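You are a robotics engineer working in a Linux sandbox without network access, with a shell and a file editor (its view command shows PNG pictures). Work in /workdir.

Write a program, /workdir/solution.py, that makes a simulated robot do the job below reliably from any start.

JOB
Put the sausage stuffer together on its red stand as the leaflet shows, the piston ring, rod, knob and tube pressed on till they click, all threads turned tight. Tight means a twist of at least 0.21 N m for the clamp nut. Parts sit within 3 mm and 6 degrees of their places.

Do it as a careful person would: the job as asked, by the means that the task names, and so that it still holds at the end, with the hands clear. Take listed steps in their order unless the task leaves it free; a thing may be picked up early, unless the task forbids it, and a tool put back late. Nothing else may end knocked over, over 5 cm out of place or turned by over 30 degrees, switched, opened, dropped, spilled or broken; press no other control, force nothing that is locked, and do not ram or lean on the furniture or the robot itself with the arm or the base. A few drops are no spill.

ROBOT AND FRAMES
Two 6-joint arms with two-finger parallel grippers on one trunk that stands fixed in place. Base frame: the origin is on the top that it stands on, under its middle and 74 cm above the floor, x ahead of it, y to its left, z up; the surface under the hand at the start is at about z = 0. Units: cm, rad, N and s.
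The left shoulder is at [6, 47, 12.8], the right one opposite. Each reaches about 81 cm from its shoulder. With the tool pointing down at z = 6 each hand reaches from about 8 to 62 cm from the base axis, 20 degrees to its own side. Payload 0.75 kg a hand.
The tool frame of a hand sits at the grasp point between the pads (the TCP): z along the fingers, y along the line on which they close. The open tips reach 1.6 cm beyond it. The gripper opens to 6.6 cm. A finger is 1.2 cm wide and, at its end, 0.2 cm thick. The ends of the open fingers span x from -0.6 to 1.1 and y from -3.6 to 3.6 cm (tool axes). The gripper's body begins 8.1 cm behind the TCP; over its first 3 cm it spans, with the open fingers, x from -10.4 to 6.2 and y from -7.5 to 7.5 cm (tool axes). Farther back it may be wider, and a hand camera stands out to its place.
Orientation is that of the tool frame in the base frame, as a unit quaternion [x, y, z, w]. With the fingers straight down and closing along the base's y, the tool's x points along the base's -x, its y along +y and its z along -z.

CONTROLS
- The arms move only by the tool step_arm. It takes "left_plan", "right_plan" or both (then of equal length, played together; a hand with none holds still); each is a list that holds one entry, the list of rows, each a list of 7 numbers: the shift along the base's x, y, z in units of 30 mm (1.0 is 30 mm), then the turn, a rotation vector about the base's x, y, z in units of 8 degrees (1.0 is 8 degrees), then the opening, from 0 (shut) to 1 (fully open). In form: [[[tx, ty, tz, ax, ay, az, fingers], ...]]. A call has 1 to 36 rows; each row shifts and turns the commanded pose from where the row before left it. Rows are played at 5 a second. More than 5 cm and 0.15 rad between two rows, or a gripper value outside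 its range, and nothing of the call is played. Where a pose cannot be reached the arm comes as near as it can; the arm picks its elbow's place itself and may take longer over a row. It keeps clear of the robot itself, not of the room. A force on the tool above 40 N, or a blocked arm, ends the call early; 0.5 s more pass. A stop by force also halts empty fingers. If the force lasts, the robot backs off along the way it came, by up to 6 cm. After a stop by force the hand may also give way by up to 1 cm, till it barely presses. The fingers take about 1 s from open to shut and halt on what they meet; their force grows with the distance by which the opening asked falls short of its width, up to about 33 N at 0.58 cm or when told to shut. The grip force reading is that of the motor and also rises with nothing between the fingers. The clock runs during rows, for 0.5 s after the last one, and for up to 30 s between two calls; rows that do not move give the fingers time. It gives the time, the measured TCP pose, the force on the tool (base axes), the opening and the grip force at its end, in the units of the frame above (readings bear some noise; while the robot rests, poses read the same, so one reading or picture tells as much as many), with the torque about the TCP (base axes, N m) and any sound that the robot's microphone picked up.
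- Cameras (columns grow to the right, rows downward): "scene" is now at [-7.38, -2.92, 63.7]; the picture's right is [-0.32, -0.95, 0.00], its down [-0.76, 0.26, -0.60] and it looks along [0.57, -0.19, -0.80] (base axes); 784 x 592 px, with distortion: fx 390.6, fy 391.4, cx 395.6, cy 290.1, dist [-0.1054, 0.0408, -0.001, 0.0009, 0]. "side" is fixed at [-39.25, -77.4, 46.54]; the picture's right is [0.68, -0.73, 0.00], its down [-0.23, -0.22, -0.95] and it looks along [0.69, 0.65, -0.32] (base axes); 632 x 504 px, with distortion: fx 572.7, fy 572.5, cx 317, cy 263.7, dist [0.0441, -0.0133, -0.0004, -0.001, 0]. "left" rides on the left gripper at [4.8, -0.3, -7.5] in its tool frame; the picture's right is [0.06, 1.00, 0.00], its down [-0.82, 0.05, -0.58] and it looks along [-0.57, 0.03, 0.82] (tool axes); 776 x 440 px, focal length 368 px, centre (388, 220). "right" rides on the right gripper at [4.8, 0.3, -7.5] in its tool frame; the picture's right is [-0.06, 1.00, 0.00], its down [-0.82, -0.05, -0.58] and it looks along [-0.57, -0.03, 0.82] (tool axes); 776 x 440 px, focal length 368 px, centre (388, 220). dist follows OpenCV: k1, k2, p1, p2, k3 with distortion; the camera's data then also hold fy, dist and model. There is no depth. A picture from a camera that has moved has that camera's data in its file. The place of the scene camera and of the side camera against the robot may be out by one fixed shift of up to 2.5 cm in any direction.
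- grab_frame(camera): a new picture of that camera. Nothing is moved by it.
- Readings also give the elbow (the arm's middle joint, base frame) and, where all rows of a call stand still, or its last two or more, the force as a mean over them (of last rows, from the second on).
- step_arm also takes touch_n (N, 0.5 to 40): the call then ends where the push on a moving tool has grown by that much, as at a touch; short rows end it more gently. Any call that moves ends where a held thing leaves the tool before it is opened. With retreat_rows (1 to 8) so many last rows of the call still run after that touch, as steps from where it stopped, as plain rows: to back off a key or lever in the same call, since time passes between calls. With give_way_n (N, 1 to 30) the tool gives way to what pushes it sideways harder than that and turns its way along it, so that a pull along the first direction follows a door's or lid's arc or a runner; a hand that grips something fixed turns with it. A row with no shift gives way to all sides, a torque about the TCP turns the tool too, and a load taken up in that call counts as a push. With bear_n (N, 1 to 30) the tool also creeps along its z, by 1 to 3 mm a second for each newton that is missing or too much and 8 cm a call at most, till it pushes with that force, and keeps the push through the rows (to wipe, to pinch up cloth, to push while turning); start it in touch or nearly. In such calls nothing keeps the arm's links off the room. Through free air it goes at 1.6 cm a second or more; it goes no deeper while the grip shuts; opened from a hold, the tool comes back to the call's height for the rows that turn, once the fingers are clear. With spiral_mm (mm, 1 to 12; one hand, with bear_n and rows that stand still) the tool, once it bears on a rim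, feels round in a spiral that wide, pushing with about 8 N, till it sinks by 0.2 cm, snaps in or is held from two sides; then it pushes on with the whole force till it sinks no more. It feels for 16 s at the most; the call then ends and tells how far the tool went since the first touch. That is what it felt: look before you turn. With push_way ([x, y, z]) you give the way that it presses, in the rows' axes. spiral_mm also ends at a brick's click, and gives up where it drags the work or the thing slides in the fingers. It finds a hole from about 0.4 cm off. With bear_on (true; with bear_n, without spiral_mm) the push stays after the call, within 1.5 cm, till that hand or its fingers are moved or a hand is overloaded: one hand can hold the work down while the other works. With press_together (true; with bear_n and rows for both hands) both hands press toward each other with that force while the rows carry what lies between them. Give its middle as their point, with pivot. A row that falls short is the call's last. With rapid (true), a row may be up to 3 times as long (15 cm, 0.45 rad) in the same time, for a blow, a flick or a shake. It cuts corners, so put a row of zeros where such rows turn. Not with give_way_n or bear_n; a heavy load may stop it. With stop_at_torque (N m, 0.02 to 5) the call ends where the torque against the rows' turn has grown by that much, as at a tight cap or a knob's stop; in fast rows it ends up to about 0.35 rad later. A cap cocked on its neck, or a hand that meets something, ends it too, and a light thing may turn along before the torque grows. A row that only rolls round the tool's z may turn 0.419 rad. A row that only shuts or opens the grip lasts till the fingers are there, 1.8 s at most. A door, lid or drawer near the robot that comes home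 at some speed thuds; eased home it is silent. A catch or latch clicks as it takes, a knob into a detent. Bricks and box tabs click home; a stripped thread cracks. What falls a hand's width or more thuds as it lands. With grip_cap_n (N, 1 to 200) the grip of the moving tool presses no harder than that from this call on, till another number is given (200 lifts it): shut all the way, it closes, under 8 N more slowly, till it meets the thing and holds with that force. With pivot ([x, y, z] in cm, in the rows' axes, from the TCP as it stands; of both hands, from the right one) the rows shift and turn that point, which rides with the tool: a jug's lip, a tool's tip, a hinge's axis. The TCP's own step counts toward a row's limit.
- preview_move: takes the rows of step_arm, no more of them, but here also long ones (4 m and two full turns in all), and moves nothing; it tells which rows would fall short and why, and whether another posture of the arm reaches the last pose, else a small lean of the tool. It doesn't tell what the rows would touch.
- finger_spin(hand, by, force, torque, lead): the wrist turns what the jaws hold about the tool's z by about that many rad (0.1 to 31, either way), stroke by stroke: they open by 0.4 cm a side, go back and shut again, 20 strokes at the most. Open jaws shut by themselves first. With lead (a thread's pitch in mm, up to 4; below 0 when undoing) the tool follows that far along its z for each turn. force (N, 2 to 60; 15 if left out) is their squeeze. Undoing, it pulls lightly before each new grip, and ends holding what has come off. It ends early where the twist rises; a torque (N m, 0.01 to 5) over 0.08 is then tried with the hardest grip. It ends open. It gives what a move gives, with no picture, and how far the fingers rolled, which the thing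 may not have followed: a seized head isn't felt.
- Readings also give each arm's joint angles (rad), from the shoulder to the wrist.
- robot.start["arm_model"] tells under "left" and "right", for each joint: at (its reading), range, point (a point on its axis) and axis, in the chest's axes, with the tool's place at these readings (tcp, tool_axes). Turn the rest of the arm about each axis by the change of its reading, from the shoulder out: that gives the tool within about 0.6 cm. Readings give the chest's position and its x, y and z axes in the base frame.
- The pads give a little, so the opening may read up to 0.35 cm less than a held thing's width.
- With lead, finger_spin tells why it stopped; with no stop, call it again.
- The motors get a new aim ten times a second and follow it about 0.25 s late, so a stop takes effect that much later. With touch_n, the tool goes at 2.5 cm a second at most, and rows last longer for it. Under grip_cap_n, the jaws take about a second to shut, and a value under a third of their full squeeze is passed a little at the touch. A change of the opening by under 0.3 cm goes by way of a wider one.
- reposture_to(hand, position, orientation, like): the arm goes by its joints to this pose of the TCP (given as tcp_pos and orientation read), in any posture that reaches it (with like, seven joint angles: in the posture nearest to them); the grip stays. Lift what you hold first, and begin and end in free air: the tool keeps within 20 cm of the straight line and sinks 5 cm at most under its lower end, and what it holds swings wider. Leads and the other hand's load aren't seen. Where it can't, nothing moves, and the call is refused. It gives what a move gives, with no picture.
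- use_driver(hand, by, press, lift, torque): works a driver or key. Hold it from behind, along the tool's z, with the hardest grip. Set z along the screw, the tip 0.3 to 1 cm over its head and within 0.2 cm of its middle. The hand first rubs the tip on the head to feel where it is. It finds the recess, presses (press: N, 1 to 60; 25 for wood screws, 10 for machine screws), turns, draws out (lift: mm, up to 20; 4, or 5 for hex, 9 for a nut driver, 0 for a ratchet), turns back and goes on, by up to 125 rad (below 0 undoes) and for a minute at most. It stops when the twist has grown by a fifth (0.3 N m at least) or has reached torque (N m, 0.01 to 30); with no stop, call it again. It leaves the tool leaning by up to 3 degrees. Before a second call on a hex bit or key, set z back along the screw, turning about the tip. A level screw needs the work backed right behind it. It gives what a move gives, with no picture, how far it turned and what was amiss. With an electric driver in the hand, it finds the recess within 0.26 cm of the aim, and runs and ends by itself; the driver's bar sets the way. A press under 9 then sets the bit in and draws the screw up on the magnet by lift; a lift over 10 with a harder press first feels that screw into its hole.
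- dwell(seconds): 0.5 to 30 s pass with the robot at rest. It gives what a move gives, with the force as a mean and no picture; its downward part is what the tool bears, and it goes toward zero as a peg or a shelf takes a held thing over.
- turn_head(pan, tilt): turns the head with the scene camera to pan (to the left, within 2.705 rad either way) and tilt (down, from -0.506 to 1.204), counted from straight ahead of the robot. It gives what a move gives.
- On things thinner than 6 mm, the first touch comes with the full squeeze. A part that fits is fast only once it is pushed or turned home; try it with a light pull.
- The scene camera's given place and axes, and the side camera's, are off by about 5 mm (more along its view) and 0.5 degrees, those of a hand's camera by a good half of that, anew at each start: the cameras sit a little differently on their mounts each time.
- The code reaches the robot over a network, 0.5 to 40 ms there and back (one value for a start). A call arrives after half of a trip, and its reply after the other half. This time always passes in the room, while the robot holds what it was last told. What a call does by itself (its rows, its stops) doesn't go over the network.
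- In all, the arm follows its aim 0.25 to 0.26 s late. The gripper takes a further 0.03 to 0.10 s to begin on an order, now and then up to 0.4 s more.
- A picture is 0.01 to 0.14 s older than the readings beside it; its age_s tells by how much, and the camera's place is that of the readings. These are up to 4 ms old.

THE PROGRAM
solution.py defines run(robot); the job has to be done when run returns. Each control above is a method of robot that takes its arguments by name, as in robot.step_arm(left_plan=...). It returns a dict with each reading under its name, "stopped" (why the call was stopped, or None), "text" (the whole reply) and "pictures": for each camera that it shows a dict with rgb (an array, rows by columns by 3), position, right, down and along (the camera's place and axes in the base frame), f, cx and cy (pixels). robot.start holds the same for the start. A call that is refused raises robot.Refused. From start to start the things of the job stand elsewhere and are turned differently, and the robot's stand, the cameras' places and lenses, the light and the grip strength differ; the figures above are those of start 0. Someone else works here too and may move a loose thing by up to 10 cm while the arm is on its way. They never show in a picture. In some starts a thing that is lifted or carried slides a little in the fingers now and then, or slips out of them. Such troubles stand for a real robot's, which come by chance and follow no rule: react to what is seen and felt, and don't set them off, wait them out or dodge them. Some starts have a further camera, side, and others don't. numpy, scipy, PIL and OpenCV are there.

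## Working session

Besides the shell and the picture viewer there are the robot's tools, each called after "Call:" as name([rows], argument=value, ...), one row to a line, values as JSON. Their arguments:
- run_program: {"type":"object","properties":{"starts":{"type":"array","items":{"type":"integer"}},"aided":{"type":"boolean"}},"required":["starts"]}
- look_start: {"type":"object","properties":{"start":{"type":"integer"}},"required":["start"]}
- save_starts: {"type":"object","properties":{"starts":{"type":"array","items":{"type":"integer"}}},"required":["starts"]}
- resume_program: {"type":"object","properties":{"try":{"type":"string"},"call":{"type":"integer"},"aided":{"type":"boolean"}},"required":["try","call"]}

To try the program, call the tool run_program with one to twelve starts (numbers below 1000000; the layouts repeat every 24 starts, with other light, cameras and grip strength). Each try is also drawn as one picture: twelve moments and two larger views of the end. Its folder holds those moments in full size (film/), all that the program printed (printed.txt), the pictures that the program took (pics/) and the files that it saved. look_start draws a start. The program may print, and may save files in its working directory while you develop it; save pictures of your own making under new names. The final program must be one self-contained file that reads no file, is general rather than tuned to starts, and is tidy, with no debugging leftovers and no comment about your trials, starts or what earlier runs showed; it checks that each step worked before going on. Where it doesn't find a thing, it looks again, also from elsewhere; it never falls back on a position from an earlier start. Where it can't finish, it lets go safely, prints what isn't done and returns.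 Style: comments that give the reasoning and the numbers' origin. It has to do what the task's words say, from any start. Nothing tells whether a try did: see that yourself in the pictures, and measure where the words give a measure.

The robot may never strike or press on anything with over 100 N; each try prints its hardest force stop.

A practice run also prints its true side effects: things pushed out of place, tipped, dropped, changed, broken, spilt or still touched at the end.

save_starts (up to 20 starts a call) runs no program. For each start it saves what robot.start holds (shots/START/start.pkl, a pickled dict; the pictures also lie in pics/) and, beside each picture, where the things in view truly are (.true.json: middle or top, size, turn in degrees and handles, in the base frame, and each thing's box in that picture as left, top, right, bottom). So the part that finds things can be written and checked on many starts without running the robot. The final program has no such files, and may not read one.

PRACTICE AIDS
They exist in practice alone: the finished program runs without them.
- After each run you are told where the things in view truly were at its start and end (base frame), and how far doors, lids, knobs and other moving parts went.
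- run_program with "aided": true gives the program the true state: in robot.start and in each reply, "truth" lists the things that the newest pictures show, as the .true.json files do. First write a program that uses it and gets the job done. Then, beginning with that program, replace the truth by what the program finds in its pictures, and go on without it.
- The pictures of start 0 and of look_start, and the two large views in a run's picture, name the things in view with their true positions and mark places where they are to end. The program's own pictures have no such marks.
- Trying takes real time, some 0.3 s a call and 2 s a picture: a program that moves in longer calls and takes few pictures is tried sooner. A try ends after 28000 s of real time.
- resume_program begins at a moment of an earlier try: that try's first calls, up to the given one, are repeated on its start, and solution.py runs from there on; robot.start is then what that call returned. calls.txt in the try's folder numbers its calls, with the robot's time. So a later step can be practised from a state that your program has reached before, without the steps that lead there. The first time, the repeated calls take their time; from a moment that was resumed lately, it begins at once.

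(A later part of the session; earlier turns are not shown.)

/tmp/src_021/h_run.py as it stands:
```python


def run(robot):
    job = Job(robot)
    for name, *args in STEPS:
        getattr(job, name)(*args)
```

```bash
cd /workdir; cat src/c_see2.py src/d_kin.py src/d_kin2.py src/e_room.py
```

```text
# ---------------------------------------------------------------- finding things by colour

# Colours as (brightness, redness, blueness) = log G, log R/G, log B/G, each less the table's,
# which takes out the light and the camera's cast. Medians and spreads are of pixels on the parts.
RED = (-0.8, 0.95, 0.04), (0.5, 0.3, 0.12)
COLOURS = {
    "table": ((0.0, 0.0, 0.0), (0.4, 0.05, 0.05)),
    "stand": RED,
    "yoke": RED,
    "seal": ((-0.27, 0.68, -0.42), (0.3, 0.14, 0.14)),
    "piston": ((0.27, 0.10, 0.13), (0.2, 0.05, 0.05)),
    "ring": ((-1.15, 0.17, 0.05), (0.35, 0.12, 0.12)),
    "rod": ((-0.13, 0.15, 0.03), (0.25, 0.09, 0.1)),
    "barrel": ((0.2, 0.04, 0.14), (0.15, 0.05, 0.04)),
    "bush": ((-0.25, 0.35, -0.79), (0.45, 0.1, 0.27)),
    "nut": ((-0.92, 0.10, 0.11), (0.3, 0.07, 0.07)),
    "knob": ((-0.55, 0.33, -0.06), (0.3, 0.09, 0.1)),
    "tube": ((0.36, 0.11, 0.12), (0.25, 0.05, 0.05)),
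}

# The table top is searched in cells: from the arms' bases to past the leaflet's foot,
# and from the right edge to the neighbouring kit.
CELL = 0.4
CELLS_X, CELLS_Y = np.arange(0, 60, CELL), np.arange(-60, 26, CELL)
CELLS = grid(CELLS_X, CELLS_Y)


def likeness(hue, kind):
    middle, sigma = COLOURS[kind]
    return np.exp(-0.5 * (((hue - middle) / sigma) ** 2).sum(-1) ** 2 / 4)


def table_hue(pictures):
    """The commonest colour where the table lies in these pictures of one camera."""
    points = grid(np.arange(10, 48), np.arange(-40, 10), [0])
    hues = np.vstack([p.read(p.hue, p.project(points[p.shows(points, ())])) for p in pictures])
    middle = np.median(hues, 0)
    for width in (0.12, 0.08, 0.05, 0.05):
        middle = np.median(hues[norm((hues - middle)[:, 1:], axis=1) < width], 0)
    return middle


def plan_view(pictures, kind, z):
    """How like `kind` each cell looks at this height, and how well it is seen, by picture.
    Steep views count most, as less stands in their way."""
    points = np.c_[CELLS, np.full(len(CELLS), z)]
    like, weight = [], []
    for p in pictures:
        pixels = p.project(points)
        like.append(likeness(p.read(p.hue, pixels) - p.table, kind))
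        weight.append(p.read(p.open, pixels) * unit(points - p.camera[:3, 3])[:, 2] ** 4)
    shape = len(pictures), len(CELLS_X), len(CELLS_Y)
    return np.reshape(like, shape), np.reshape(weight, shape)


def footprint(kind, T):
    """Filter that answers a body seen from above: plus on it, minus in a band round it."""
    n = 2 * int(9 / CELL) + 1
    points = np.c_[grid(*[(np.arange(n) - n // 2) * CELL] * 2), np.zeros(n * n)]
    eye = 1000 * UP
    reach = [s.hit(put(inv(T), eye), unit(points - eye) @ T[:3, :3]) for s in SOLIDS[kind]]
    body = np.isfinite(reach).any(0).reshape(n, n).astype(np.uint8)
    if kind == "barrel":  # its far wall shows through it, so it looks solid
        body = (norm(points, axis=1) < 3).reshape(n, n).astype(np.uint8)
    disc = [cv2.getStructuringElement(cv2.MORPH_ELLIPSE, (k, k)) for k in (3, 7)]
    band = cv2.dilate(body, disc[1]) - cv2.dilate(body, disc[0])
    return body / body.sum() - 0.9 * band / band.sum()


def middle_of(kind):
    """The middle of a part's axis, in its own frame."""
    return shifted(z=max(s.height if isinstance(s, Slab) else s.outline[:, 1].max()
                         for s in SOLIDS[kind]) / 2)


def resting(kind):
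    """The poses in which a part can rest on the table, its middle over the origin: on its
    underside first, then on each other edge of its outline's hull that has the centre of mass
    over it, its top towards x. Long thin parts don't stay standing."""
    if kind == "yoke":
        return [EYE]
    outline, poses = SOLIDS[kind][0].outline, []
    r, z = ((outline[1:] + outline[:-1]) / 2).T
    centre = np.average(z, weights=r * r * np.diff(outline[:, 1])) * UP
    hull = cv2.convexHull(np.float32(np.vstack([outline, outline * [-1, 1]])))[:, 0]
    for a, b in zip(hull, np.roll(hull, -1, axis=0)):
        T = turned(y=np.degrees(abs(np.arctan2(b[1] - a[1], b[0] - a[0])))) @ inv(middle_of(kind))
        ends, top = put(T, [(a[0], 0, a[1]), (b[0], 0, b[1])]), put(T, centre)
        stable = ends[:, 0].min() - 0.1 < top[0] < ends[:, 0].max() + 0.1
        if stable and a[0] + b[0] >= 0 and norm(b - a) > max(0.8, 0.4 * (top[2] - ends[0, 2])):
            poses.append(shifted(z=-ends[0, 2]) @ T)
    return [T for T in sorted(poses, key=lambda T: -T[2, 2]) if T[2, 2] > -0.1 or kind not in SYMMETRIC]


def laid_out(kind):
    """How a part lies at the start: the rod in the rack's block, the rings on its rails, and
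    the tube on its collar and tip."""
    if kind == "tube":
        return resting(kind)[1:2]
    return [shifted(z={"rod": 0.8, "seal": 1.7, "ring": 1.7}.get(kind, 0))]


def colour_heights(kind, rest):
    """The heights at which a resting part's colour is looked for."""
    if rest[2, 2] > 0.99 and kind in ("rod", "barrel", "piston", "knob"):
        return {"rod": [7, 9, 11, 13, 15], "barrel": [2, 6, 10], "piston": [0.8], "knob": [2.3]}[kind]
    z = put(rest, part_points(kind))[:, 2]
    return [0.25 * z.min() + 0.75 * z.max() if abs(rest[2, 2]) > 0.99 else z.mean()]


def search(pictures, kind, rests, allowed, others, count=4):
    """Candidates for a part among the allowed cells, best first, as (merit, pose).

    Colour proposes them; the merit joins it with the share of the outline found as edges.
    """
    found = []
    for rest in rests:
        headings = range(0, 360, 12) if kind == "yoke" or abs(rest[2, 2]) < 0.99 else [0]
        views = [plan_view(pictures, kind, z) for z in colour_heights(kind, rest)]
        like = np.mean([(v * w).sum(0) / (w.sum(0) + 0.02) for v, w in views], 0)
        answers = np.array([cv2.filter2D(like, -1, footprint(kind, turned(z=h) @ rest)) for h in headings])
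        score = np.where(allowed, answers.max(0).ravel(), 0)
        for _ in range(count):
            cell = score.argmax()
            if score[cell] < max(0.1, 0.4 * max([c for c, _ in found], default=0)):
                break
            heading = headings[answers.reshape(len(headings), -1)[:, cell].argmax()]
            found.append((score[cell], shifted(*CELLS[cell]) @ turned(z=heading) @ rest))
            score[norm(CELLS - CELLS[cell], axis=1) < 2.5] = 0
    ranked = []
    for colour, T in sorted(found, key=lambda f: -f[0])[:count * len(rests)]:
        middle = (T @ middle_of(kind))[None, :3, 3]
        clear = [p for p in pictures if p.shows(middle, others)[0]]
        clear = sorted(clear, key=lambda p: norm(p.camera[:3, 3] - middle))[:4]
        if clear:
            T = fit(clear, SOLIDS[kind], T, spread([0.5, 0.5, 0.1], [0.1, 0.1, 6]), others, (8, 6, 4, 3, 2))[0]
            share = np.mean([p.evidence(SOLIDS[kind], T, others, 2)[2] for p in clear])
            ranked.append((share * np.sqrt(colour), T))
    return sorted(ranked, key=lambda f: -f[0])


def find_stand(picture):
    """Rough pose of the stand in the head camera's picture: red on its plate, none beside it."""
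    red = likeness(picture.hue - picture.table, "stand")
    on = grid(np.linspace(-4.4, 4.4, 7), np.linspace(-6.9, 6.9, 9), [0.6])
    off = np.vstack([grid(np.linspace(-4, 4, 5), [-8.3, 8.3], [0.6]),
                     grid([-5.8, 5.8], [-7, -6, -5, 5, 6, 7], [0.4])])
    spots = grid(np.arange(15, 55, 0.5), np.arange(-45, 10, 0.5), [0])
    best = 0.3, None
    for heading in span(45, 5):
        T = turned(z=heading)
        on_red, off_red = (picture.read(red, picture.project(spots[:, None] + put(T, p))).mean(1)
                           for p in (on, off))
        score = on_red - off_red
        if score.max() > best[0]:
            best = score.max(), shifted(*spots[score.argmax()]) @ T
    return best[1]


def spot_stand(picture, guess):
    """Move a guess of the stand across the view, by up to 160 px, onto the red in the picture."""
    step, margin = 4, 40
    red = ((likeness(picture.hue - picture.table, "stand") - 0.25) * picture.open)[::step, ::step]
    pixels = grid(*(np.arange(n) * step for n in red.shape))[:, ::-1]
    seen = inv(guess) @ picture.camera
    rays = unit(np.c_[(pixels - picture.centre) / picture.focal, np.ones(len(pixels))]) @ seen[:3, :3].T
    body = np.isfinite([s.hit(seen[:3, 3], rays) for s in SOLIDS["stand"][:2]]).any(0)
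    body = body.reshape(red.shape).astype(np.uint8)
    pattern = 1.7 * body - 0.7 * cv2.dilate(body, np.ones((7, 7), np.uint8))
    match = cv2.matchTemplate(np.float32(np.pad(red, margin)), np.float32(pattern), cv2.TM_CCORR)
    across = step * (np.array(cv2.minMaxLoc(match)[3]) - margin) / picture.focal
    return nudge(guess, np.r_[picture.camera[:3, :2] @ across * inv(seen)[2, 3], 0, 0, 0])


# ---------------------------------------------------------------- the arm's model

JOINTS = [0, 1, 3, 4, 5, 6]  # the reading at index 2 belongs to no joint


class Kinematics:
    """The right arm as its model gives it, and as it truly is: each joint is off by a
    constant and sags with the weight that it carries."""

    def __init__(self, model, chest):
        self.rest = np.array(model["at"])[JOINTS]
        self.points = np.array(model["point"])[JOINTS] + chest
        self.axes = unit(np.array(model["axis"])[JOINTS])
        self.limits = np.array(model["range"])[JOINTS]
        u, _, v = np.linalg.svd(np.array(model["tool_axes"]).T)
        self.tool = pose(np.array(model["tcp"]) + chest, u @ v)
        self.offset, self.sag = np.zeros(6), np.zeros(6)

    def forward(self, q):
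        """Tool pose, and each joint's axis and a point on it."""
        R, t, axes, points = EYE[:3, :3], np.zeros(3), [], []
        for axis, point, angle in zip(self.axes, self.points, q - self.rest):
            axes.append(R @ axis)
            points.append(R @ point + t)
            R = R @ rot(axis * angle)
            t = points[-1] - R @ point
        return pose(t, R) @ self.tool, np.array(axes), np.array(points)

    def jacobian(self, q):
        T, axes, points = self.forward(q)
        return T, np.c_[np.cross(axes, T[:3, 3] - points), axes].T

    def load(self, q):
        """Gravity's torque on each joint, in units of the hand's weight at 30 cm. The hand's
        mass lies about 12 cm behind the TCP; forearm and upper arm weigh about as much."""
        T, axes, points = self.forward(q)
        masses = [(1, 0.3 * points[1] + 0.7 * points[2]), (2, points[3]), (5, put(T, [0, 0, -12]))]
        return sum(-np.cross(axes, middle - points)[:, 2] * (np.arange(6) <= last)
                   for last, middle in masses) / 30

    def bent(self, q):
        return q + self.offset + self.sag * self.load(q)

    def true(self, q):
        return self.forward(self.bent(q))[0]

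    def allows(self, q):
        """Keep off the joints' ends, and off the stretched elbow and wrist, where the arm is soft."""
        inside = (q > self.limits[:, 0] + 0.04) & (q < self.limits[:, 1] - 0.04)
        return inside.all() and q[2] > 0.4 and q[4] > 0.15

    def solve(self, goal, q=None):
        """The readings at which the tool truly has this pose, or None: those near q, or
        else those with the elbow up and the wrist within half a turn of its middle."""
        fresh = q is None
        if fresh:
            way = goal[:2, 3] - 20 * goal[:2, 2] - self.points[0, :2]  # to the wrist
            waist = np.arctan2(way[1], way[0])
            q = np.array([waist, 0, 1.5, 0, 1.4, waist - np.arctan2(-goal[0, 1], goal[1, 1])])
        for _ in range(20):
            if fresh:
                q[5] = (q[5] + np.pi) % (2 * np.pi) - np.pi
            T, J = self.jacobian(self.bent(q))
            error = twist_to(goal, T)
            if np.abs(error).max() < 2e-4:
                return q if self.allows(q) else None
            step = np.linalg.lstsq(J, error, rcond=1e-5)[0]
            q = q + step * min(1, 0.5 / np.abs(step).max())
        return None


class Calibration:
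    """Fits an arm's joint offsets and sag, its camera's mount and the stand's place to all
    pictures of the stand at once. What a picture says is kept as a sighting:
    (readings, stand in the camera's frame, information and pull along the stand's axes)."""

    # Expected sizes: offsets of some degrees, sag of one, and the mount as the fingers show it.
    SIGMA = np.r_[[0.06] * 6, [0.02] * 6, [0.03] * 3, [0.003] * 3]

    def __init__(self, kinematics, mount, stand, stand_doubt):
        self.kinematics, self.sightings = kinematics, []
        self.first_mount = self.mount = mount
        self.first_stand = self.stand = stand
        self.sigma = np.r_[self.SIGMA, stand_doubt]
        self.x = np.zeros(21)
        kinematics.offset, kinematics.sag = np.zeros((2, 6))

    def camera(self, q):
        return self.kinematics.true(q) @ self.mount

    def play(self, q, point, joint_doubt=0.0006):
        """Covariance of the twist, about `point`, by which a picture may differ from the model.
        The default is the encoders' step of 1.5 mrad and the readings' rounding."""
        T, J = self.kinematics.jacobian(self.kinematics.bent(q))
        J = carry(T[:3, 3], point) @ J * joint_doubt
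        return J @ J.T + spread(0.015, 0.04)

    def sight(self, picture, q, others=(), reach=2):
        """Fit the stand in one picture, near to where the model expects it."""
        picture.camera = self.camera(q)
        doubt = self.play(q, self.stand[:3, 3], 0.001 * reach)
        T = fit([picture], SOLIDS["stand"], self.stand, doubt, others, (max(reach, 4), reach))[0]
        information, pull, share = picture.evidence(SOLIDS["stand"], T, others, reach)
        A = in_axes(T)
        return (q, inv(picture.camera) @ T, A.T @ information @ A, A.T @ pull), share

    def solve(self):
        model = self.kinematics
        for _ in range(2):
            normal, right = np.diag(self.sigma ** -2), -self.x / self.sigma ** 2
            at, A = self.stand[:3, 3], in_axes(self.stand)
            for q, seen, information, pull in self.sightings:
                T, J = model.jacobian(model.bent(q))
                camera = T @ self.mount
                J = carry(T[:3, 3], at) @ J
                G = -np.c_[J, J * model.load(q), carry(camera[:3, 3], at) @ in_axes(T), -np.eye(6)[:, [0, 1, 5]]]
                information = A @ information @ A.T
                pull = A @ pull + information @ twist_to(camera @ seen, self.stand)
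                soften = G.T @ inv(np.eye(6) + information @ self.play(q, at))
                normal, right = normal + soften @ information @ G, right + soften @ pull
            self.x += np.linalg.solve(normal, right)
            model.offset, model.sag = self.x[:6], self.x[6:12]
            self.mount = nudge(self.first_mount, self.x[12:18])
            self.stand = nudge(self.first_stand, np.r_[self.x[18:20], 0, 0, 0, self.x[20]])

    def begin(self, pictures, readings):
        """From where the red lies down to sub-pixel edges. Returns the share of outline found."""
        for _ in range(2):
            self.sightings = []
            for picture, q in zip(pictures, readings):
                picture.camera = self.camera(q)
                T = spot_stand(picture, self.stand)
                information = in_axes(T).T @ inv(spread([0.4, 0.4, 3], 10, picture.camera)) @ in_axes(T)
                self.sightings.append((q, inv(picture.camera) @ T, information, np.zeros(6)))
            self.solve()
        for reach in 12, 12, 8, 8, 6, 6, 4, 4, 3, 2, 2:
            self.sightings, shares = map(list, zip(*(self.sight(p, q, (), reach)
                                                     for p, q in zip(pictures, readings))))
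            self.solve()
        for picture, q in zip(pictures, readings):
            picture.camera = self.camera(q)
        return np.mean(shares)


def measure_mount(frames, nominal, opening):
    """The camera's true place against the fingers. They are dark and stay put while the
    background changes, so a bright percentile of all frames shows just their outline."""
    outline = dict(frames[0], rgb=np.percentile([f["rgb"] for f in frames], 75, axis=0))
    edges, doubt = finger_edges(opening), spread(0.3, 0.2)
    T = fit([Picture(outline, nominal)], edges, EYE, doubt, (), (36, 30, 20, 12, 8, 4))[0]
    T = fit([Picture(f, nominal) for f in frames], edges, EYE, doubt, (), (4, 3, 2), T)[0]
    return inv(T) @ nominal


# ---------------------------------------------------------------- keeping clear

def box_points(low, high):
    """Points on a box's faces, close enough that a tie rod can't pass far between them."""
    points = grid(*(np.linspace(a, b, int((b - a) / 1.2) + 2) for a, b in zip(low, high)))
    return points[(np.isclose(points, low) | np.isclose(points, high)).any(1)]


# The gripper behind its fingers, in the tool frame, as measured with the other hand's camera:
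# rail, its tapered plate, motor, the unused camera with its strut, the hand camera, the wrist.
HAND_BODY = np.vstack([box_points(*box) for box in [
    ((-2.4, -7.5, -10.7), (2.4, 7.5, -8.1)),
    *[((0.15 * y - 3.5, -y, -10.7), (3.5 - 0.15 * y, y, -10.3)) for y in (1, 2.5, 3.5, 5)],
    ((-2.5, -1.8, -14), (2.5, 1.8, -10.7)), ((-10.4, -2.1, -14.5), (-5, 2.1, -10.2)),
    ((-5, -1, -13), (-2.5, 1, -10.5)), ((3.5, -1.2, -9.5), (6.2, 1.2, -6.8)),
    ((-2.7, -2.7, -20), (2.7, 2.7, -14))]])
# One finger in slices: z, its reach along x, and along y beyond half the opening.
FINGER = np.vstack([grid(np.linspace(x0, x1, 5), np.linspace(y0, y1, 3), [z]) for z, x0, x1, y0, y1 in [
    (1.6, -0.3, 0.85, 0, 0.2), (0.6, -0.6, 1.1, 0.1, 0.55), (-0.5, -0.95, 1.3, 0.2, 1.0),
    (-2, -1.5, 1.7, 0.35, 1.6), (-3.5, -2.0, 2.3, 0.5, 2.3), (-5, -2.6, 3.0, 0.6, 2.8),
    (-6.5, -2.6, 3.0, 0.3, 2.8), (-8, -2, 2, 0.3, 2.8)]])
# The forearm's underside, as (along it from the wrist, sideways, down): motors, then the tube.
FOREARM = [grid(np.arange(-2, 12, 1.2), span(4.4, 1.1), [2.3]), grid(np.arange(11.5, 28, 1.2), span(2.2, 1.1), [1.7])]
TIP = 1.6  # the fingertips' reach beyond the TCP
CLUTTER_TOP = 4  # the height of the rack and of the other kit's parts


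def hand_points(opening):
    finger = FINGER + [0, opening / 2, 0]
    return np.vstack([HAND_BODY, finger, finger * [1, -1, 1]])


def part_points(kind):
    return np.vstack([s.edges(100 * np.ones(3))[0][::3] for s in SOLIDS[kind]])


def part_posts(kind, T):
    """Upright cylinders (x, y, radius, top) that enclose a part."""
    points = put(T, part_points(kind))
    if kind == "yoke":
        spine, radius = put(T, grid(span(5.6, 1.4), [0], [0])), 2.15
    elif abs(T[2, 2]) < 0.9:
        spine = put(T, np.linspace(0, 2, 8)[:, None] * middle_of(kind)[:3, 3])
        radius = SOLIDS[kind][0].outline[:, 0].max()
    else:
        spine, radius = T[None, :3, 3], norm(points[:, :2] - T[:2, 3], axis=1).max()
    return [(x, y, radius, points[:, 2].max()) for x, y, _ in spine]


class Room:
    """What the arms must keep clear of: upright cylinders by name, and the leaning leaflet."""

    LEAFLET_LEAN, LEAFLET_TOP = 0.58, 26.5  # cm back for each cm up, and its height

    def __init__(self):
        self.leaflet_foot = np.inf
        # The head's pole, and each arm's base plate and shoulder.
        self.posts = {"robot": [(0, 0, 5.5, 10), (-2, 0, 4, 70)]
                      + [(6, y, r, top) for y in (-47, 47) for r, top in ((11, 2.5), (6.8, 18))]}

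    def add_stand(self, T):
        posts = [(0, 0, 3.6, 6.4), (-4.2, 0, 1.55, 4.55), (-5.6, 0, 1.1, 4.1)]
        posts += [(x, y, 1.9, 0.9) for x in span(3.4, 3.4) for y in span(6, 3)]
        ties = [(0, y, 0.4, TIE_ROD_TOP) for y in (-TIE_ROD_Y, TIE_ROD_Y)]
        for name, local in ("stand", posts), ("tie rods", ties):
            self.posts[name] = [(*put(T, [x, y, 0])[:2], r, top) for x, y, r, top in local]

    def gap(self, points, without=()):
        """The least distance from the points to anything but the table and the named things."""
        posts = np.array([p for name, group in self.posts.items() if name not in without for p in group])
        low, high = points.min(0) - 5, points.max(0) + 5
        posts = posts[(posts[:, 3] > low[2]) & ((posts[:, :2] + posts[:, 2:3] > low[:2])
                                                & (posts[:, :2] - posts[:, 2:3] < high[:2])).all(1)]
        x, y, z = points.T[:, :, None]
        to_posts = np.maximum(np.hypot(x - posts[:, 0], y - posts[:, 1]) - posts[:, 2], z - posts[:, 3])
        before = (self.leaflet_foot + self.LEAFLET_LEAN * z - x) / np.hypot(1, self.LEAFLET_LEAN)
        return min(to_posts.min(initial=5), np.maximum(before, z - self.LEAFLET_TOP).min())

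    def arm_gap(self, kinematics, q, points, without=()):
        """The same for an arm: its forearm, and `points` that ride with its tool."""
        T, axes, joints = kinematics.forward(kinematics.bent(q))
        forearm = np.vstack([joints[4] + local @ [-axes[3], side, np.cross(side, axes[3])]
                             for local, side in zip(FOREARM, (axes[4], axes[2]))])
        return min(self.gap(put(T, points), without), self.gap(forearm, without),
                   put(T, HAND_BODY)[:, 2].min())


def downward(heading, lean=0.0):
    """Tool pose with the fingers down. Its camera looks along `heading` (degrees from x),
    and the fingers lean that way by `lean`, about the line on which they close."""
    return turned(z=heading) @ turned(y=180 - lean)
```

```bash
cd /workdir; cat src/f_arm.py src/h_run.py dev/wrap.py
```

```text
# ---------------------------------------------------------------- moving

class Stuck(Exception):
    """An attempt that can't be finished."""


class Dropped(Stuck):
    """The part has left the fingers."""


class BadGrip(Stuck):
    """The part can't be fitted the way it is held."""


class Arm:
    """One arm, commanded in true poses.

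    Friction and sag make each joint stop short of its aim, so the aim is set ahead of the
    wanted angle. What this model misses is followed, from move to move, by a Kalman filter.
    """

    # In rad, fitted to some hundred moves: friction, its growth with the load, and the sag.
    FRICTION = np.array([2, 9.5, 8.5, 3, 5, 4]) * 1e-3
    FRICTION_BY_LOAD = np.array([0, 3.7, 0, 0, 0, 0]) * 1e-3
    SAG_BY_LOAD = np.array([0, -8, -3.7, 0, 0, 0]) * 1e-3
    SCATTER = 0.003
    OPEN = 6.6

    def __init__(self, robot, side, room):
        self.robot, self.side, self.room = robot, side, room
        self.model = Kinematics(robot.start["arm_model"][side], np.array(robot.start["chest position"]))
        self.opening = self.OPEN  # as asked; `width` is as read
        self.way = np.zeros(6)  # the direction in which each joint last moved
        self.heard = ""  # all sounds since this was last cleared
        self.read(robot.start)
        self.start_over()
        self.mount = inv(self.read_pose) @ Picture(robot.start["pictures"][side]).camera
        self.calibration = self.table = None

    def start_over(self):
        """The robot has taken the measured pose as its command, with the sag made up for."""
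        sag = self.SAG_BY_LOAD * self.model.load(self.q)
        self.aim, self.miss_doubt = self.q.copy(), spread(0.2, 0.4)
        self.miss = -np.linalg.solve(self.to_joints(self.q), sag)

    def read(self, reply):
        """Take the joint angles (good to 0.5 mrad) sharpened by the TCP's reading (0.1 mm, 1 mrad)."""
        self.reply, self.width = reply, reply[self.side + "_gripper_width"]
        self.force, self.twist = np.array(reply[self.side + "_force"]), reply[self.side + "_ft_torque"][2]
        *axis, w = reply[self.side + "_orientation"]
        self.read_pose = pose(reply[self.side + "_tcp_pos"], rot(unit(np.array(axis)) * 2 * np.arctan2(norm(axis), w)))
        q = np.array(reply[self.side + "_joint angles"])[JOINTS]
        T, J = self.model.jacobian(q)
        weighted = J.T / np.repeat([0.012, 0.001], 3) ** 2
        self.q = q + np.linalg.solve(weighted @ J + np.eye(6) / 0.0005 ** 2, weighted @ twist_to(self.read_pose, T))

    @property
    def pose(self):
        return self.model.true(self.q)

    def frame(self):
        return self.robot.grab_frame(camera=self.side)["pictures"][self.side]

    def look(self):
        mount = self.calibration.mount
        picture = Picture(self.frame(), self.pose @ mount, mount, self.width)
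        picture.table = self.table
        return picture

    def play(self, twists, **options):
        """Play twists of the commanded pose as rows. False if the stop that was asked for came."""
        rows = [[*(t[:3] / 3), *(np.degrees(t[3:]) / 8), self.opening / self.OPEN] for t in twists]
        for first in range(0, len(rows), 36):
            try:
                self.read(self.robot.step_arm(**{self.side + "_plan": [rows[first:first + 36]]}, **options))
            except self.robot.Refused as refusal:
                raise Stuck(f"a move was refused: {refusal}") from None
            why, self.heard = self.reply["stopped"], self.heard + str(self.reply.get("heard", ""))
            if why or "commanded pose is now" in self.reply["text"]:
                self.start_over()
            if (why and "left the tool" in why) or (self.opening == 0 and self.width < 0.3):
                raise Dropped("there is nothing between the fingers")
            if why and ("passed its limit" in why or not options):
                raise Stuck("the arm ran into something")
            if why:
                return False
        return True

    def send(self, aims):
        """Go through joint aims, one to a row where a row's limits (5 cm, 0.15 rad) allow."""
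        twists, last = [], self.model.forward(self.aim)[0]
        for aim in aims:
            T = self.model.forward(aim)[0]
            step = twist_to(T, last)
            n = int(max(norm(step[:3]) / 4.9, norm(step[3:]) / 0.147)) + 1
            twists += [step / n] * n
            last, self.aim = T, aim
        self.play(twists)

    def to_joints(self, q):
        """Matrix from `miss` (a shift along the base's axes, a turn about the tool's) to joint angles."""
        T, J = self.model.jacobian(q)
        G = inv(J)
        return np.c_[G[:, :3], G[:, 3:] @ T[:3, :3]]

    def ahead(self, q, way):
        """The aim at which joints that move in these directions come to rest at q."""
        load = self.model.load(q)
        friction = self.FRICTION + self.FRICTION_BY_LOAD * np.abs(load)
        return q + way * friction + self.SAG_BY_LOAD * load + self.to_joints(q) @ self.miss

    def learn(self, moved, travel):
        """Update `miss` from the joints that have just moved freely. It drifts by about
        3 mrad a joint for each radian of travel."""
        G = self.to_joints(self.q)
        self.miss_doubt += inv(G) @ np.diag(0.003 ** 2 * (travel + 0.05)) @ inv(G).T
        H, error = G[moved], np.clip(self.aim - self.ahead(self.q, self.way), -0.015, 0.015)[moved]
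        gain = self.miss_doubt @ H.T @ inv(H @ self.miss_doubt @ H.T + self.SCATTER ** 2 * np.eye(len(H)))
        self.miss += gain @ error
        self.miss_doubt -= gain @ H @ self.miss_doubt

    def follow(self, path, pace, free=True):
        """Go through joint vectors at `pace` cm a row. `free`: nothing is touched on the way."""
        aims, aim, first, wanted, run = [], self.aim, self.q, self.q, np.zeros(6)
        for start, end in zip([self.q, *path], path):
            move = self.model.jacobian((start + end) / 2)[1] @ (end - start)
            n = int(max(norm(move[:3]) / pace, norm(move[3:]) / min(0.13, 0.06 * pace))) + 1
            for q in np.linspace(start, end, n + 1)[1:]:
                # A joint is thrown into reverse only for more than an encoder's step.
                step = q - wanted
                moves = (step * self.way > 0) | (np.abs(step) > 0.0015)
                run = np.where(moves, step + run * (run * step > 0), run)
                self.way, wanted = np.where(moves, np.sign(step), self.way), np.where(moves, q, wanted)
                aim = np.where(moves, self.ahead(q, self.way), aim)
                aims.append(aim)
        self.send(aims)
        if free:
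            self.learn(np.abs(run) > 0.012, np.abs(self.q - first))

    def move(self, goal, pace=1.5, free=True, partly=False):
        """Go along the straight line to a pose, or with `partly` as far as it is in reach."""
        start, path = self.pose, [self.q]
        move = twist_to(goal, start)
        n = int(max(norm(move[:3]) / pace, norm(move[3:]) / 0.1)) + 1
        while len(path) <= n and (q := self.model.solve(nudge(start, move * len(path) / n), path[-1])) is not None:
            path.append(q)
        if len(path) <= n and not partly:
            raise Stuck("a pose is out of reach")
        self.follow(path[1:], 1.01 * pace, free)

    def withdraw(self, shift):
        self.move(pose(shift) @ self.pose, 0.9, partly=True)

    def settle(self, goal, way, tolerance, point=(0, 0, 0)):
        """Come to `goal` ready to go on along `way`, with the tool's `point` within the tolerance
        of that line and 2 mm along it. Joints stick and then jump, so a correction takes a
        run-up of 12 mrad, and each move still scatters by 0.6 mm: it is repeated till one is good."""
        self.move(goal)
        q, miss = self.model.solve(goal, self.q), self.miss.copy()
        if q is None:
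            raise Stuck("a pose is out of reach")
        rate = np.linalg.solve(self.model.jacobian(q)[1], np.r_[way, 0, 0, 0])
        for _ in range(8):
            error = put(goal, point) - put(self.pose, point)
            if norm(np.cross(error, way)) < tolerance and abs(error @ way) < 0.2:
                break
            if norm((self.miss - miss)[:3]) > 0.7:  # the model is never that far out
                self.miss = miss
                raise Stuck("something is in the hand's way")
            self.way = np.where(rate > 0, 1, -1)
            back = self.ahead(q - self.way * np.maximum(0.4 * np.abs(rate), 0.012), -self.way)
            self.send([back, back, self.ahead(q, self.way), self.ahead(q, self.way)])
            self.learn(self.way != 0, np.zeros(6))

    def grip(self, opening):
        """Move the fingers. The aim goes to the middle of the joints' friction first, so that
        the arm neither presses nor creeps when it is shaken."""
        self.opening, self.way = float(np.clip(opening, 0, self.OPEN)), np.zeros(6)
        self.send([self.ahead(self.q, self.way)] * 2)

    def roll(self, angle, step, **options):
        """Turn the last joint alone, by `step` rad a row."""
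        axis = self.model.forward(self.aim)[0][:3, :3] @ rot(-self.miss[3:]) @ UP
        self.aim = self.aim + angle * np.eye(6)[5]
        self.miss[3:] = rot(-angle * UP) @ self.miss[3:]
        n = int(abs(angle) / step) + 1
        return self.play([np.r_[0, 0, 0, axis * angle / n]] * n, **options)

    def column(self, q):
        """Postures straight above this one, every 3 cm, as far as the arm reaches."""
        nodes, T = [q], self.model.true(q)
        while len(nodes) < 10 and (q := self.model.solve(shifted(z=3 * len(nodes)) @ T, q)) is not None:
            nodes.append(q)
        return nodes

    def route(self, ups, downs, free):
        """The shortest way up one column, across by free postures and down the other (A*).
        Across, the joints move evenly, if need be by way of postures scattered round the columns."""
        def length(a, b):
            return norm((b - a) * [40, 40, 30, 10, 15, 5], axis=-1)  # cm that a radian moves the hand

        dice = np.random.default_rng(0)
        vias = [q for q in dice.choice(ups + downs, 400) + dice.normal(0, 0.3, (400, 6)) if self.model.allows(q)]
        nodes = np.array(downs + ups + vias)
        toll = np.r_[3 * np.arange(len(downs)), 3 * np.arange(len(ups)), [12] * len(vias)]
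        todo, rest = {k for k, q in enumerate(nodes) if free(q)}, length(nodes, downs[0])
        queue = [(toll[k] + rest[k], toll[k], [k]) for k in sorted(todo) if 0 <= k - len(downs) < len(ups)]
        heapq.heapify(queue)
        rest[:len(downs)] = 0
        for _ in range(4000 if min(todo, default=np.inf) < len(downs) else 0):
            if not queue:
                break
            _, cost, way = heapq.heappop(queue)
            a, b = nodes[way[-2:][0]], nodes[way[-1]]
            if way[-1] not in todo or not all(map(free, np.linspace(a, b, int(length(a, b) / 1.5) + 2))):
                continue
            if way[-1] < len(downs):
                # Doubled corners give the lagging arm time to reach them.
                return ups[1:way[0] - len(downs)] + list(np.repeat(nodes[way], 2, axis=0)) + downs[:way[-1]][::-1]
            todo.remove(way[-1])
            costs = cost + length(b, nodes) + toll
            for k in todo:
                heapq.heappush(queue, (costs[k] + rest[k], costs[k], way + [k]))
        return None

    def travel(self, q_goal, load=(), opening=None):
        """Go by a clear way, with `load` (points in the tool frame) in the hand. On the move the
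        arm strays by up to 1 cm, so narrow ways are taken slowly, and a narrow end from rest."""
        points = np.vstack([hand_points(max(self.width, opening or 0)), *load])

        def gap(q):
            return self.room.arm_gap(self.model, q, points, ["clutter"])

        def free(q):
            return gap(q) > margin and put(self.model.true(q), points)[:, 2].min() > CLUTTER_TOP + margin

        for margin in 1.5, 1.0, 0.5:
            if path := self.route(self.column(self.q), self.column(q_goal), free):
                break
        else:
            raise Stuck("there is no clear way for the arm")
        end = []
        while gap(path[-1]) <= margin:
            end.insert(0, path.pop())
        self.opening = opening or self.opening
        self.follow(path, margin * (1.7 if len(load) else 2.3))
        if end:
            self.settle(self.model.true(path[-1]), -UP, 0.15)
            self.follow(end, 1.0)


# One nut alone only rocks the yoke on the barrel, so the first to be tightened is taken twice.
STEPS = [("calibrate",), ("survey",),
         *[("mount", name) for name in ("seal", "piston", "ring", "rod", "barrel", "yoke", "bush")],
         *[(step, name) for name in ("nut 1", "nut 2") for step in ("mount", "run_down")],
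         *[("tighten", name) for name in ("nut 2", "nut 1", "nut 2")],
         ("mount", "knob"), ("mount", "tube")]


def run(robot):
    job = Job(robot)
    left = list(itertools.dropwhile(lambda step: job.attempt(*step), STEPS))
    if not job.attempt("leave"):
        left.append(("leave",))
    print("Not done: " + ", ".join(map(" ".join, left)) if left else "The stuffer is together.")


# ======== development wrapper (not part of the final program)
import pickle as _pk, time as _tm, traceback as _tb, os as _os, re as _re
np.set_printoptions(precision=2, suppress=True, linewidth=220)
_LOG, _FITS, _ST = [], [], {"job": None, "n": 0}
_NAMES={'base seal':'seal','stuffer barrel':'barrel','piston':'piston','yoke bar':'yoke','guide bush':'bush','piston ring':'ring','push rod':'rod','clamp nut':'nut','palm knob':'knob','stuffing tube':'tube'}
_STD = ("t:", "left_", "right_", "chest", "head", "right joints", "left joints", "truth")
class _Rec:
    def __init__(s, robot):
        s._r, s.start, s.Refused = robot, robot.start, robot.Refused
    def __getattr__(s, name):
        def call(**kw):
            r = getattr(s._r, name)(**kw)
            _ST["n"] += 1
            e = {k: v for k, v in r.items() if k != "pictures"}
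            pics = {c: dict(p, rgb=cv2.imencode(".png", p["rgb"])[1]) for c, p in (r.get("pictures") or {}).items()}
            for c, p in (r.get("pictures") or {}).items(): _ST["last"] = (_ST["n"], p["rgb"]); _IDS[id(p["rgb"])] = _ST["n"]; _KEEP.append(p["rgb"]); del _KEEP[:-40]
            job = _ST["job"]
            _LOG.append(dict(n=_ST["n"], name=name, kw=kw, r=e, pics=pics, aim=None if job is None else job.arm.aim))
            if name != "grab_frame":
                sd = "left" if "left_plan" in kw or kw.get("hand") == "left" else "right"
                extra = " | ".join(l for l in r["text"].split("\n") if l.strip() and not l.startswith(_STD))
                rows = len(kw.get(sd + "_plan", [[]])[0]); opt = {k: v for k, v in kw.items() if "plan" not in k}
                print(f"  #{_ST['n']} t{r.get('t')} {name[:4]} {sd[0]}{rows} {opt or ''} p{r.get(sd+'_tcp_pos')} F{r.get(sd+'_force')} Mz{r.get(sd+'_ft_torque',[0]*3)[2]} q6 {r.get(sd+'_joint angles',[0])[-1]} w{r.get(sd+'_gripper_width')} g{r.get(sd+'_finger_force')} {extra[:400]}")
            elif r.get("truth") and job is not None and job.arm.calibration:
                S = job.stand; c = min([np.array([x, y, 0]) for x in (35.9, 30.9) for y in (-20.78, -15.78)], key=lambda c: norm(c - S[:3, 3]))
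                near = [(f"{_NAMES[t['name']]}", np.round(np.array(t["centre"]) - c, 2).tolist(), t["tilt"], t.get("yaw")) for t in r["truth"] if t["name"] in _NAMES and (_NAMES[t["name"]] == _ST.get("cur"))]
                if job.held:
                    H = job.arm.pose @ job.held[1]; near.append(("believed", np.round((inv(S) @ H @ middle_of(kind_of(job.held[0])))[:3, 3], 2).tolist()))
                print(f"  #{_ST['n']} pic truth", near)
            return r
        return call
_IDS, _KEEP = {}, []
_fit, _seek = fit, seek
def _logged(pictures, solids, guess, doubt, others, out, who):
    name = next((n for n, s in SOLIDS.items() if s is solids), "other"); job = _ST["job"]; p = pictures[-1]
    rel = twist_to(inv(job.stand) @ out[0], EYE); d = twist_to(out[0], guess)
    ax = job.stand[:3, :3].T @ out[0][:3, 2]
    print(f"    fit {who} {name} share {out[1]:.2f} moved mm{d[:3]*10} deg{np.degrees(d[3:])} at{rel[:3]} axis{np.degrees(ax[:2])}")
    _FITS.append(dict(n=_IDS.get(id(p.rgb)), who=who, name=name, guess=guess, doubt=doubt, T=out[0], share=out[1], camera=p.camera, mount=job.arm.calibration.mount, width=job.arm.width,
                      others=[(next((n for n, s in SOLIDS.items() if s is so), None), T) for so, T in others], table=p.table, q=job.arm.q, stand=job.stand))
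def fit(pictures, solids, guess, doubt, others=(), *a, **k):
    out = _fit(pictures, solids, guess, doubt, others, *a, **k)
    import sys
    who = sys._getframe(1).f_code.co_name
    if who in ("measure_held", "sight_stand"): _logged(pictures, solids, guess, doubt, others, out, "firm" if who[0] == "m" else who)
    return out
def seek(picture, solids, guess, doubt, others):
    out = _seek(picture, solids, guess, doubt, others)
    import sys
    who = sys._getframe(1).f_code.co_name
    _logged([picture], solids, guess, doubt, others, out, {"measure_held": "loose", "pick": "confirm"}.get(who, who))
    return out
_search = search
def search(pictures, kind, *a):
    out = _search(pictures, kind, *a)
    print(f"    search {kind} in {len(pictures)}:", " ".join(f"{m:.2f}{T[:3, 3].round(1)}z{T[2, 2]:.1f}" for m, T in out[:3]))
    return out
_mh = Job.measure_held
def _mh2(self, picture):
    g = self.gripped
    try: return _mh(self, picture)
    finally:
        if self.gripped is not g: d = twist_to(self.gripped, g); print(f"    SLID {self.held[0]} mm{d[:3]*10} deg{np.degrees(d[3:])}")
Job.measure_held = _mh2
def _trace(cls, *names):
    for n in names:
        if not hasattr(cls, n): continue
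        def make(f, n):
            def g(self, *a, **k):
                if a and isinstance(a[0], str): _ST["cur"] = a[0].split()[0]
                print(f"> {n} {[x for x in a if isinstance(x,(str,int,float))]} cpu{_tm.process_time():.0f}")
                r = f(self, *a, **k)
                if isinstance(r, (tuple, float, bool, int)) and len(str(r)) < 80: print(f"< {n} {r}")
                if n == "survey":
                    print("stand", self.stand[:2, 3], np.degrees(rotvec(self.stand[:3, :3])[2]), "cal", self.arm.calibration.x[:12] * 1e3, "foot", self.room.leaflet_foot, "clutter", len(self.room.posts["clutter"]))
                    print({k: T[:3, 3].round(1).tolist() for k, T in self.parts.items()})
                return r
            return g
        setattr(cls, n, make(getattr(cls, n), n))
_lower, _settle = Job.lower, Arm.settle
def _lower2(self, goal, *a):
    r = _lower(self, goal, *a); H = self.arm.pose @ self.steered
    print(f"    lower to {a[0]:.2f}: {r:.2f} aside(base) {(H[:3, 3] - put(goal, r * UP)) * 10}"); return r
def _settle2(self, goal, way, tol, point=(0, 0, 0)):
    _settle(self, goal, way, tol, point); print("    settled", (put(self.pose, point) - put(goal, point)) * 10)
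Job.lower, Arm.settle = _lower2, _settle2
_trace(Job, *globals().get("_TRACED", "survey pick bring let_go hunt press tighten enter lay_down rub sight_nut".split()))
# state after each step, for resume_program
_CL = {c.__name__: c for c in (Job, Arm, Room, Kinematics, Calibration, Picture)}
class _P(_pk.Pickler):
    def persistent_id(s, o):
        if isinstance(o, _Rec): return "robot"
        if isinstance(o, type) and o.__name__ in _CL: return o.__name__
class _U(_pk.Unpickler):
    def persistent_load(s, k): return _ST["robot"] if k == "robot" else _CL[k]
_attempt = Job.attempt
def _attempt2(self, *a):
    _ST["step"] = _ST.get("step", 0) + 1
    if _ST["step"] <= _ST.get("skip", 0): return True
    if _ST["step"] > globals().get("_LAST", 99): raise SystemError("stopped on purpose")
    r = _attempt(self, *a)
    print(f"= step {_ST['step']} {a} done at call {_ST['n']} cpu{_tm.process_time():.0f}")
    if r and _ST["step"] > 1:
        with open(f"state{_ST['step']}.pkl", "wb") as h: _P(h).dump((_ST["n"], _ST["step"], dict(self.__dict__, views=[])))
    return r
Job.attempt = _attempt2
_init = Job.__init__
def _new(self, robot):
    _ST["robot"] = robot
    if "_RESUME" in globals():
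        import io, base64
        _ST["n"], _ST["skip"], self.__dict__ = _U(io.BytesIO(base64.b64decode(_RESUME))).load()
        self.arm.read(robot.start)
    else: _init(self, robot)
    _ST["job"] = self
Job.__init__ = _new
_run = run
def run(robot):
    st = robot.start
    _LOG.append(dict(n=0, name="start", kw={}, r={k: v for k, v in st.items() if k != "pictures"}, pics={c: dict(p, rgb=cv2.imencode(".png", p["rgb"])[1]) for c, p in (st.get("pictures") or {}).items()}))
    try:
        import contextlib
        with open("trace.txt", "w", buffering=1) as f, contextlib.redirect_stdout(f):
            try: _run(_Rec(robot))
            except Exception: print(_tb.format_exc())
    finally:
        _pk.dump(dict(log=_LOG, fits=_FITS), open("log.pkl", "wb"))
        T = open("trace.txt").read().split("\n")
        print("\n".join([l[:200] for l in T if l and not l.startswith((" ", ">", "<", "{", "stand ", "="))][-8:]))
```

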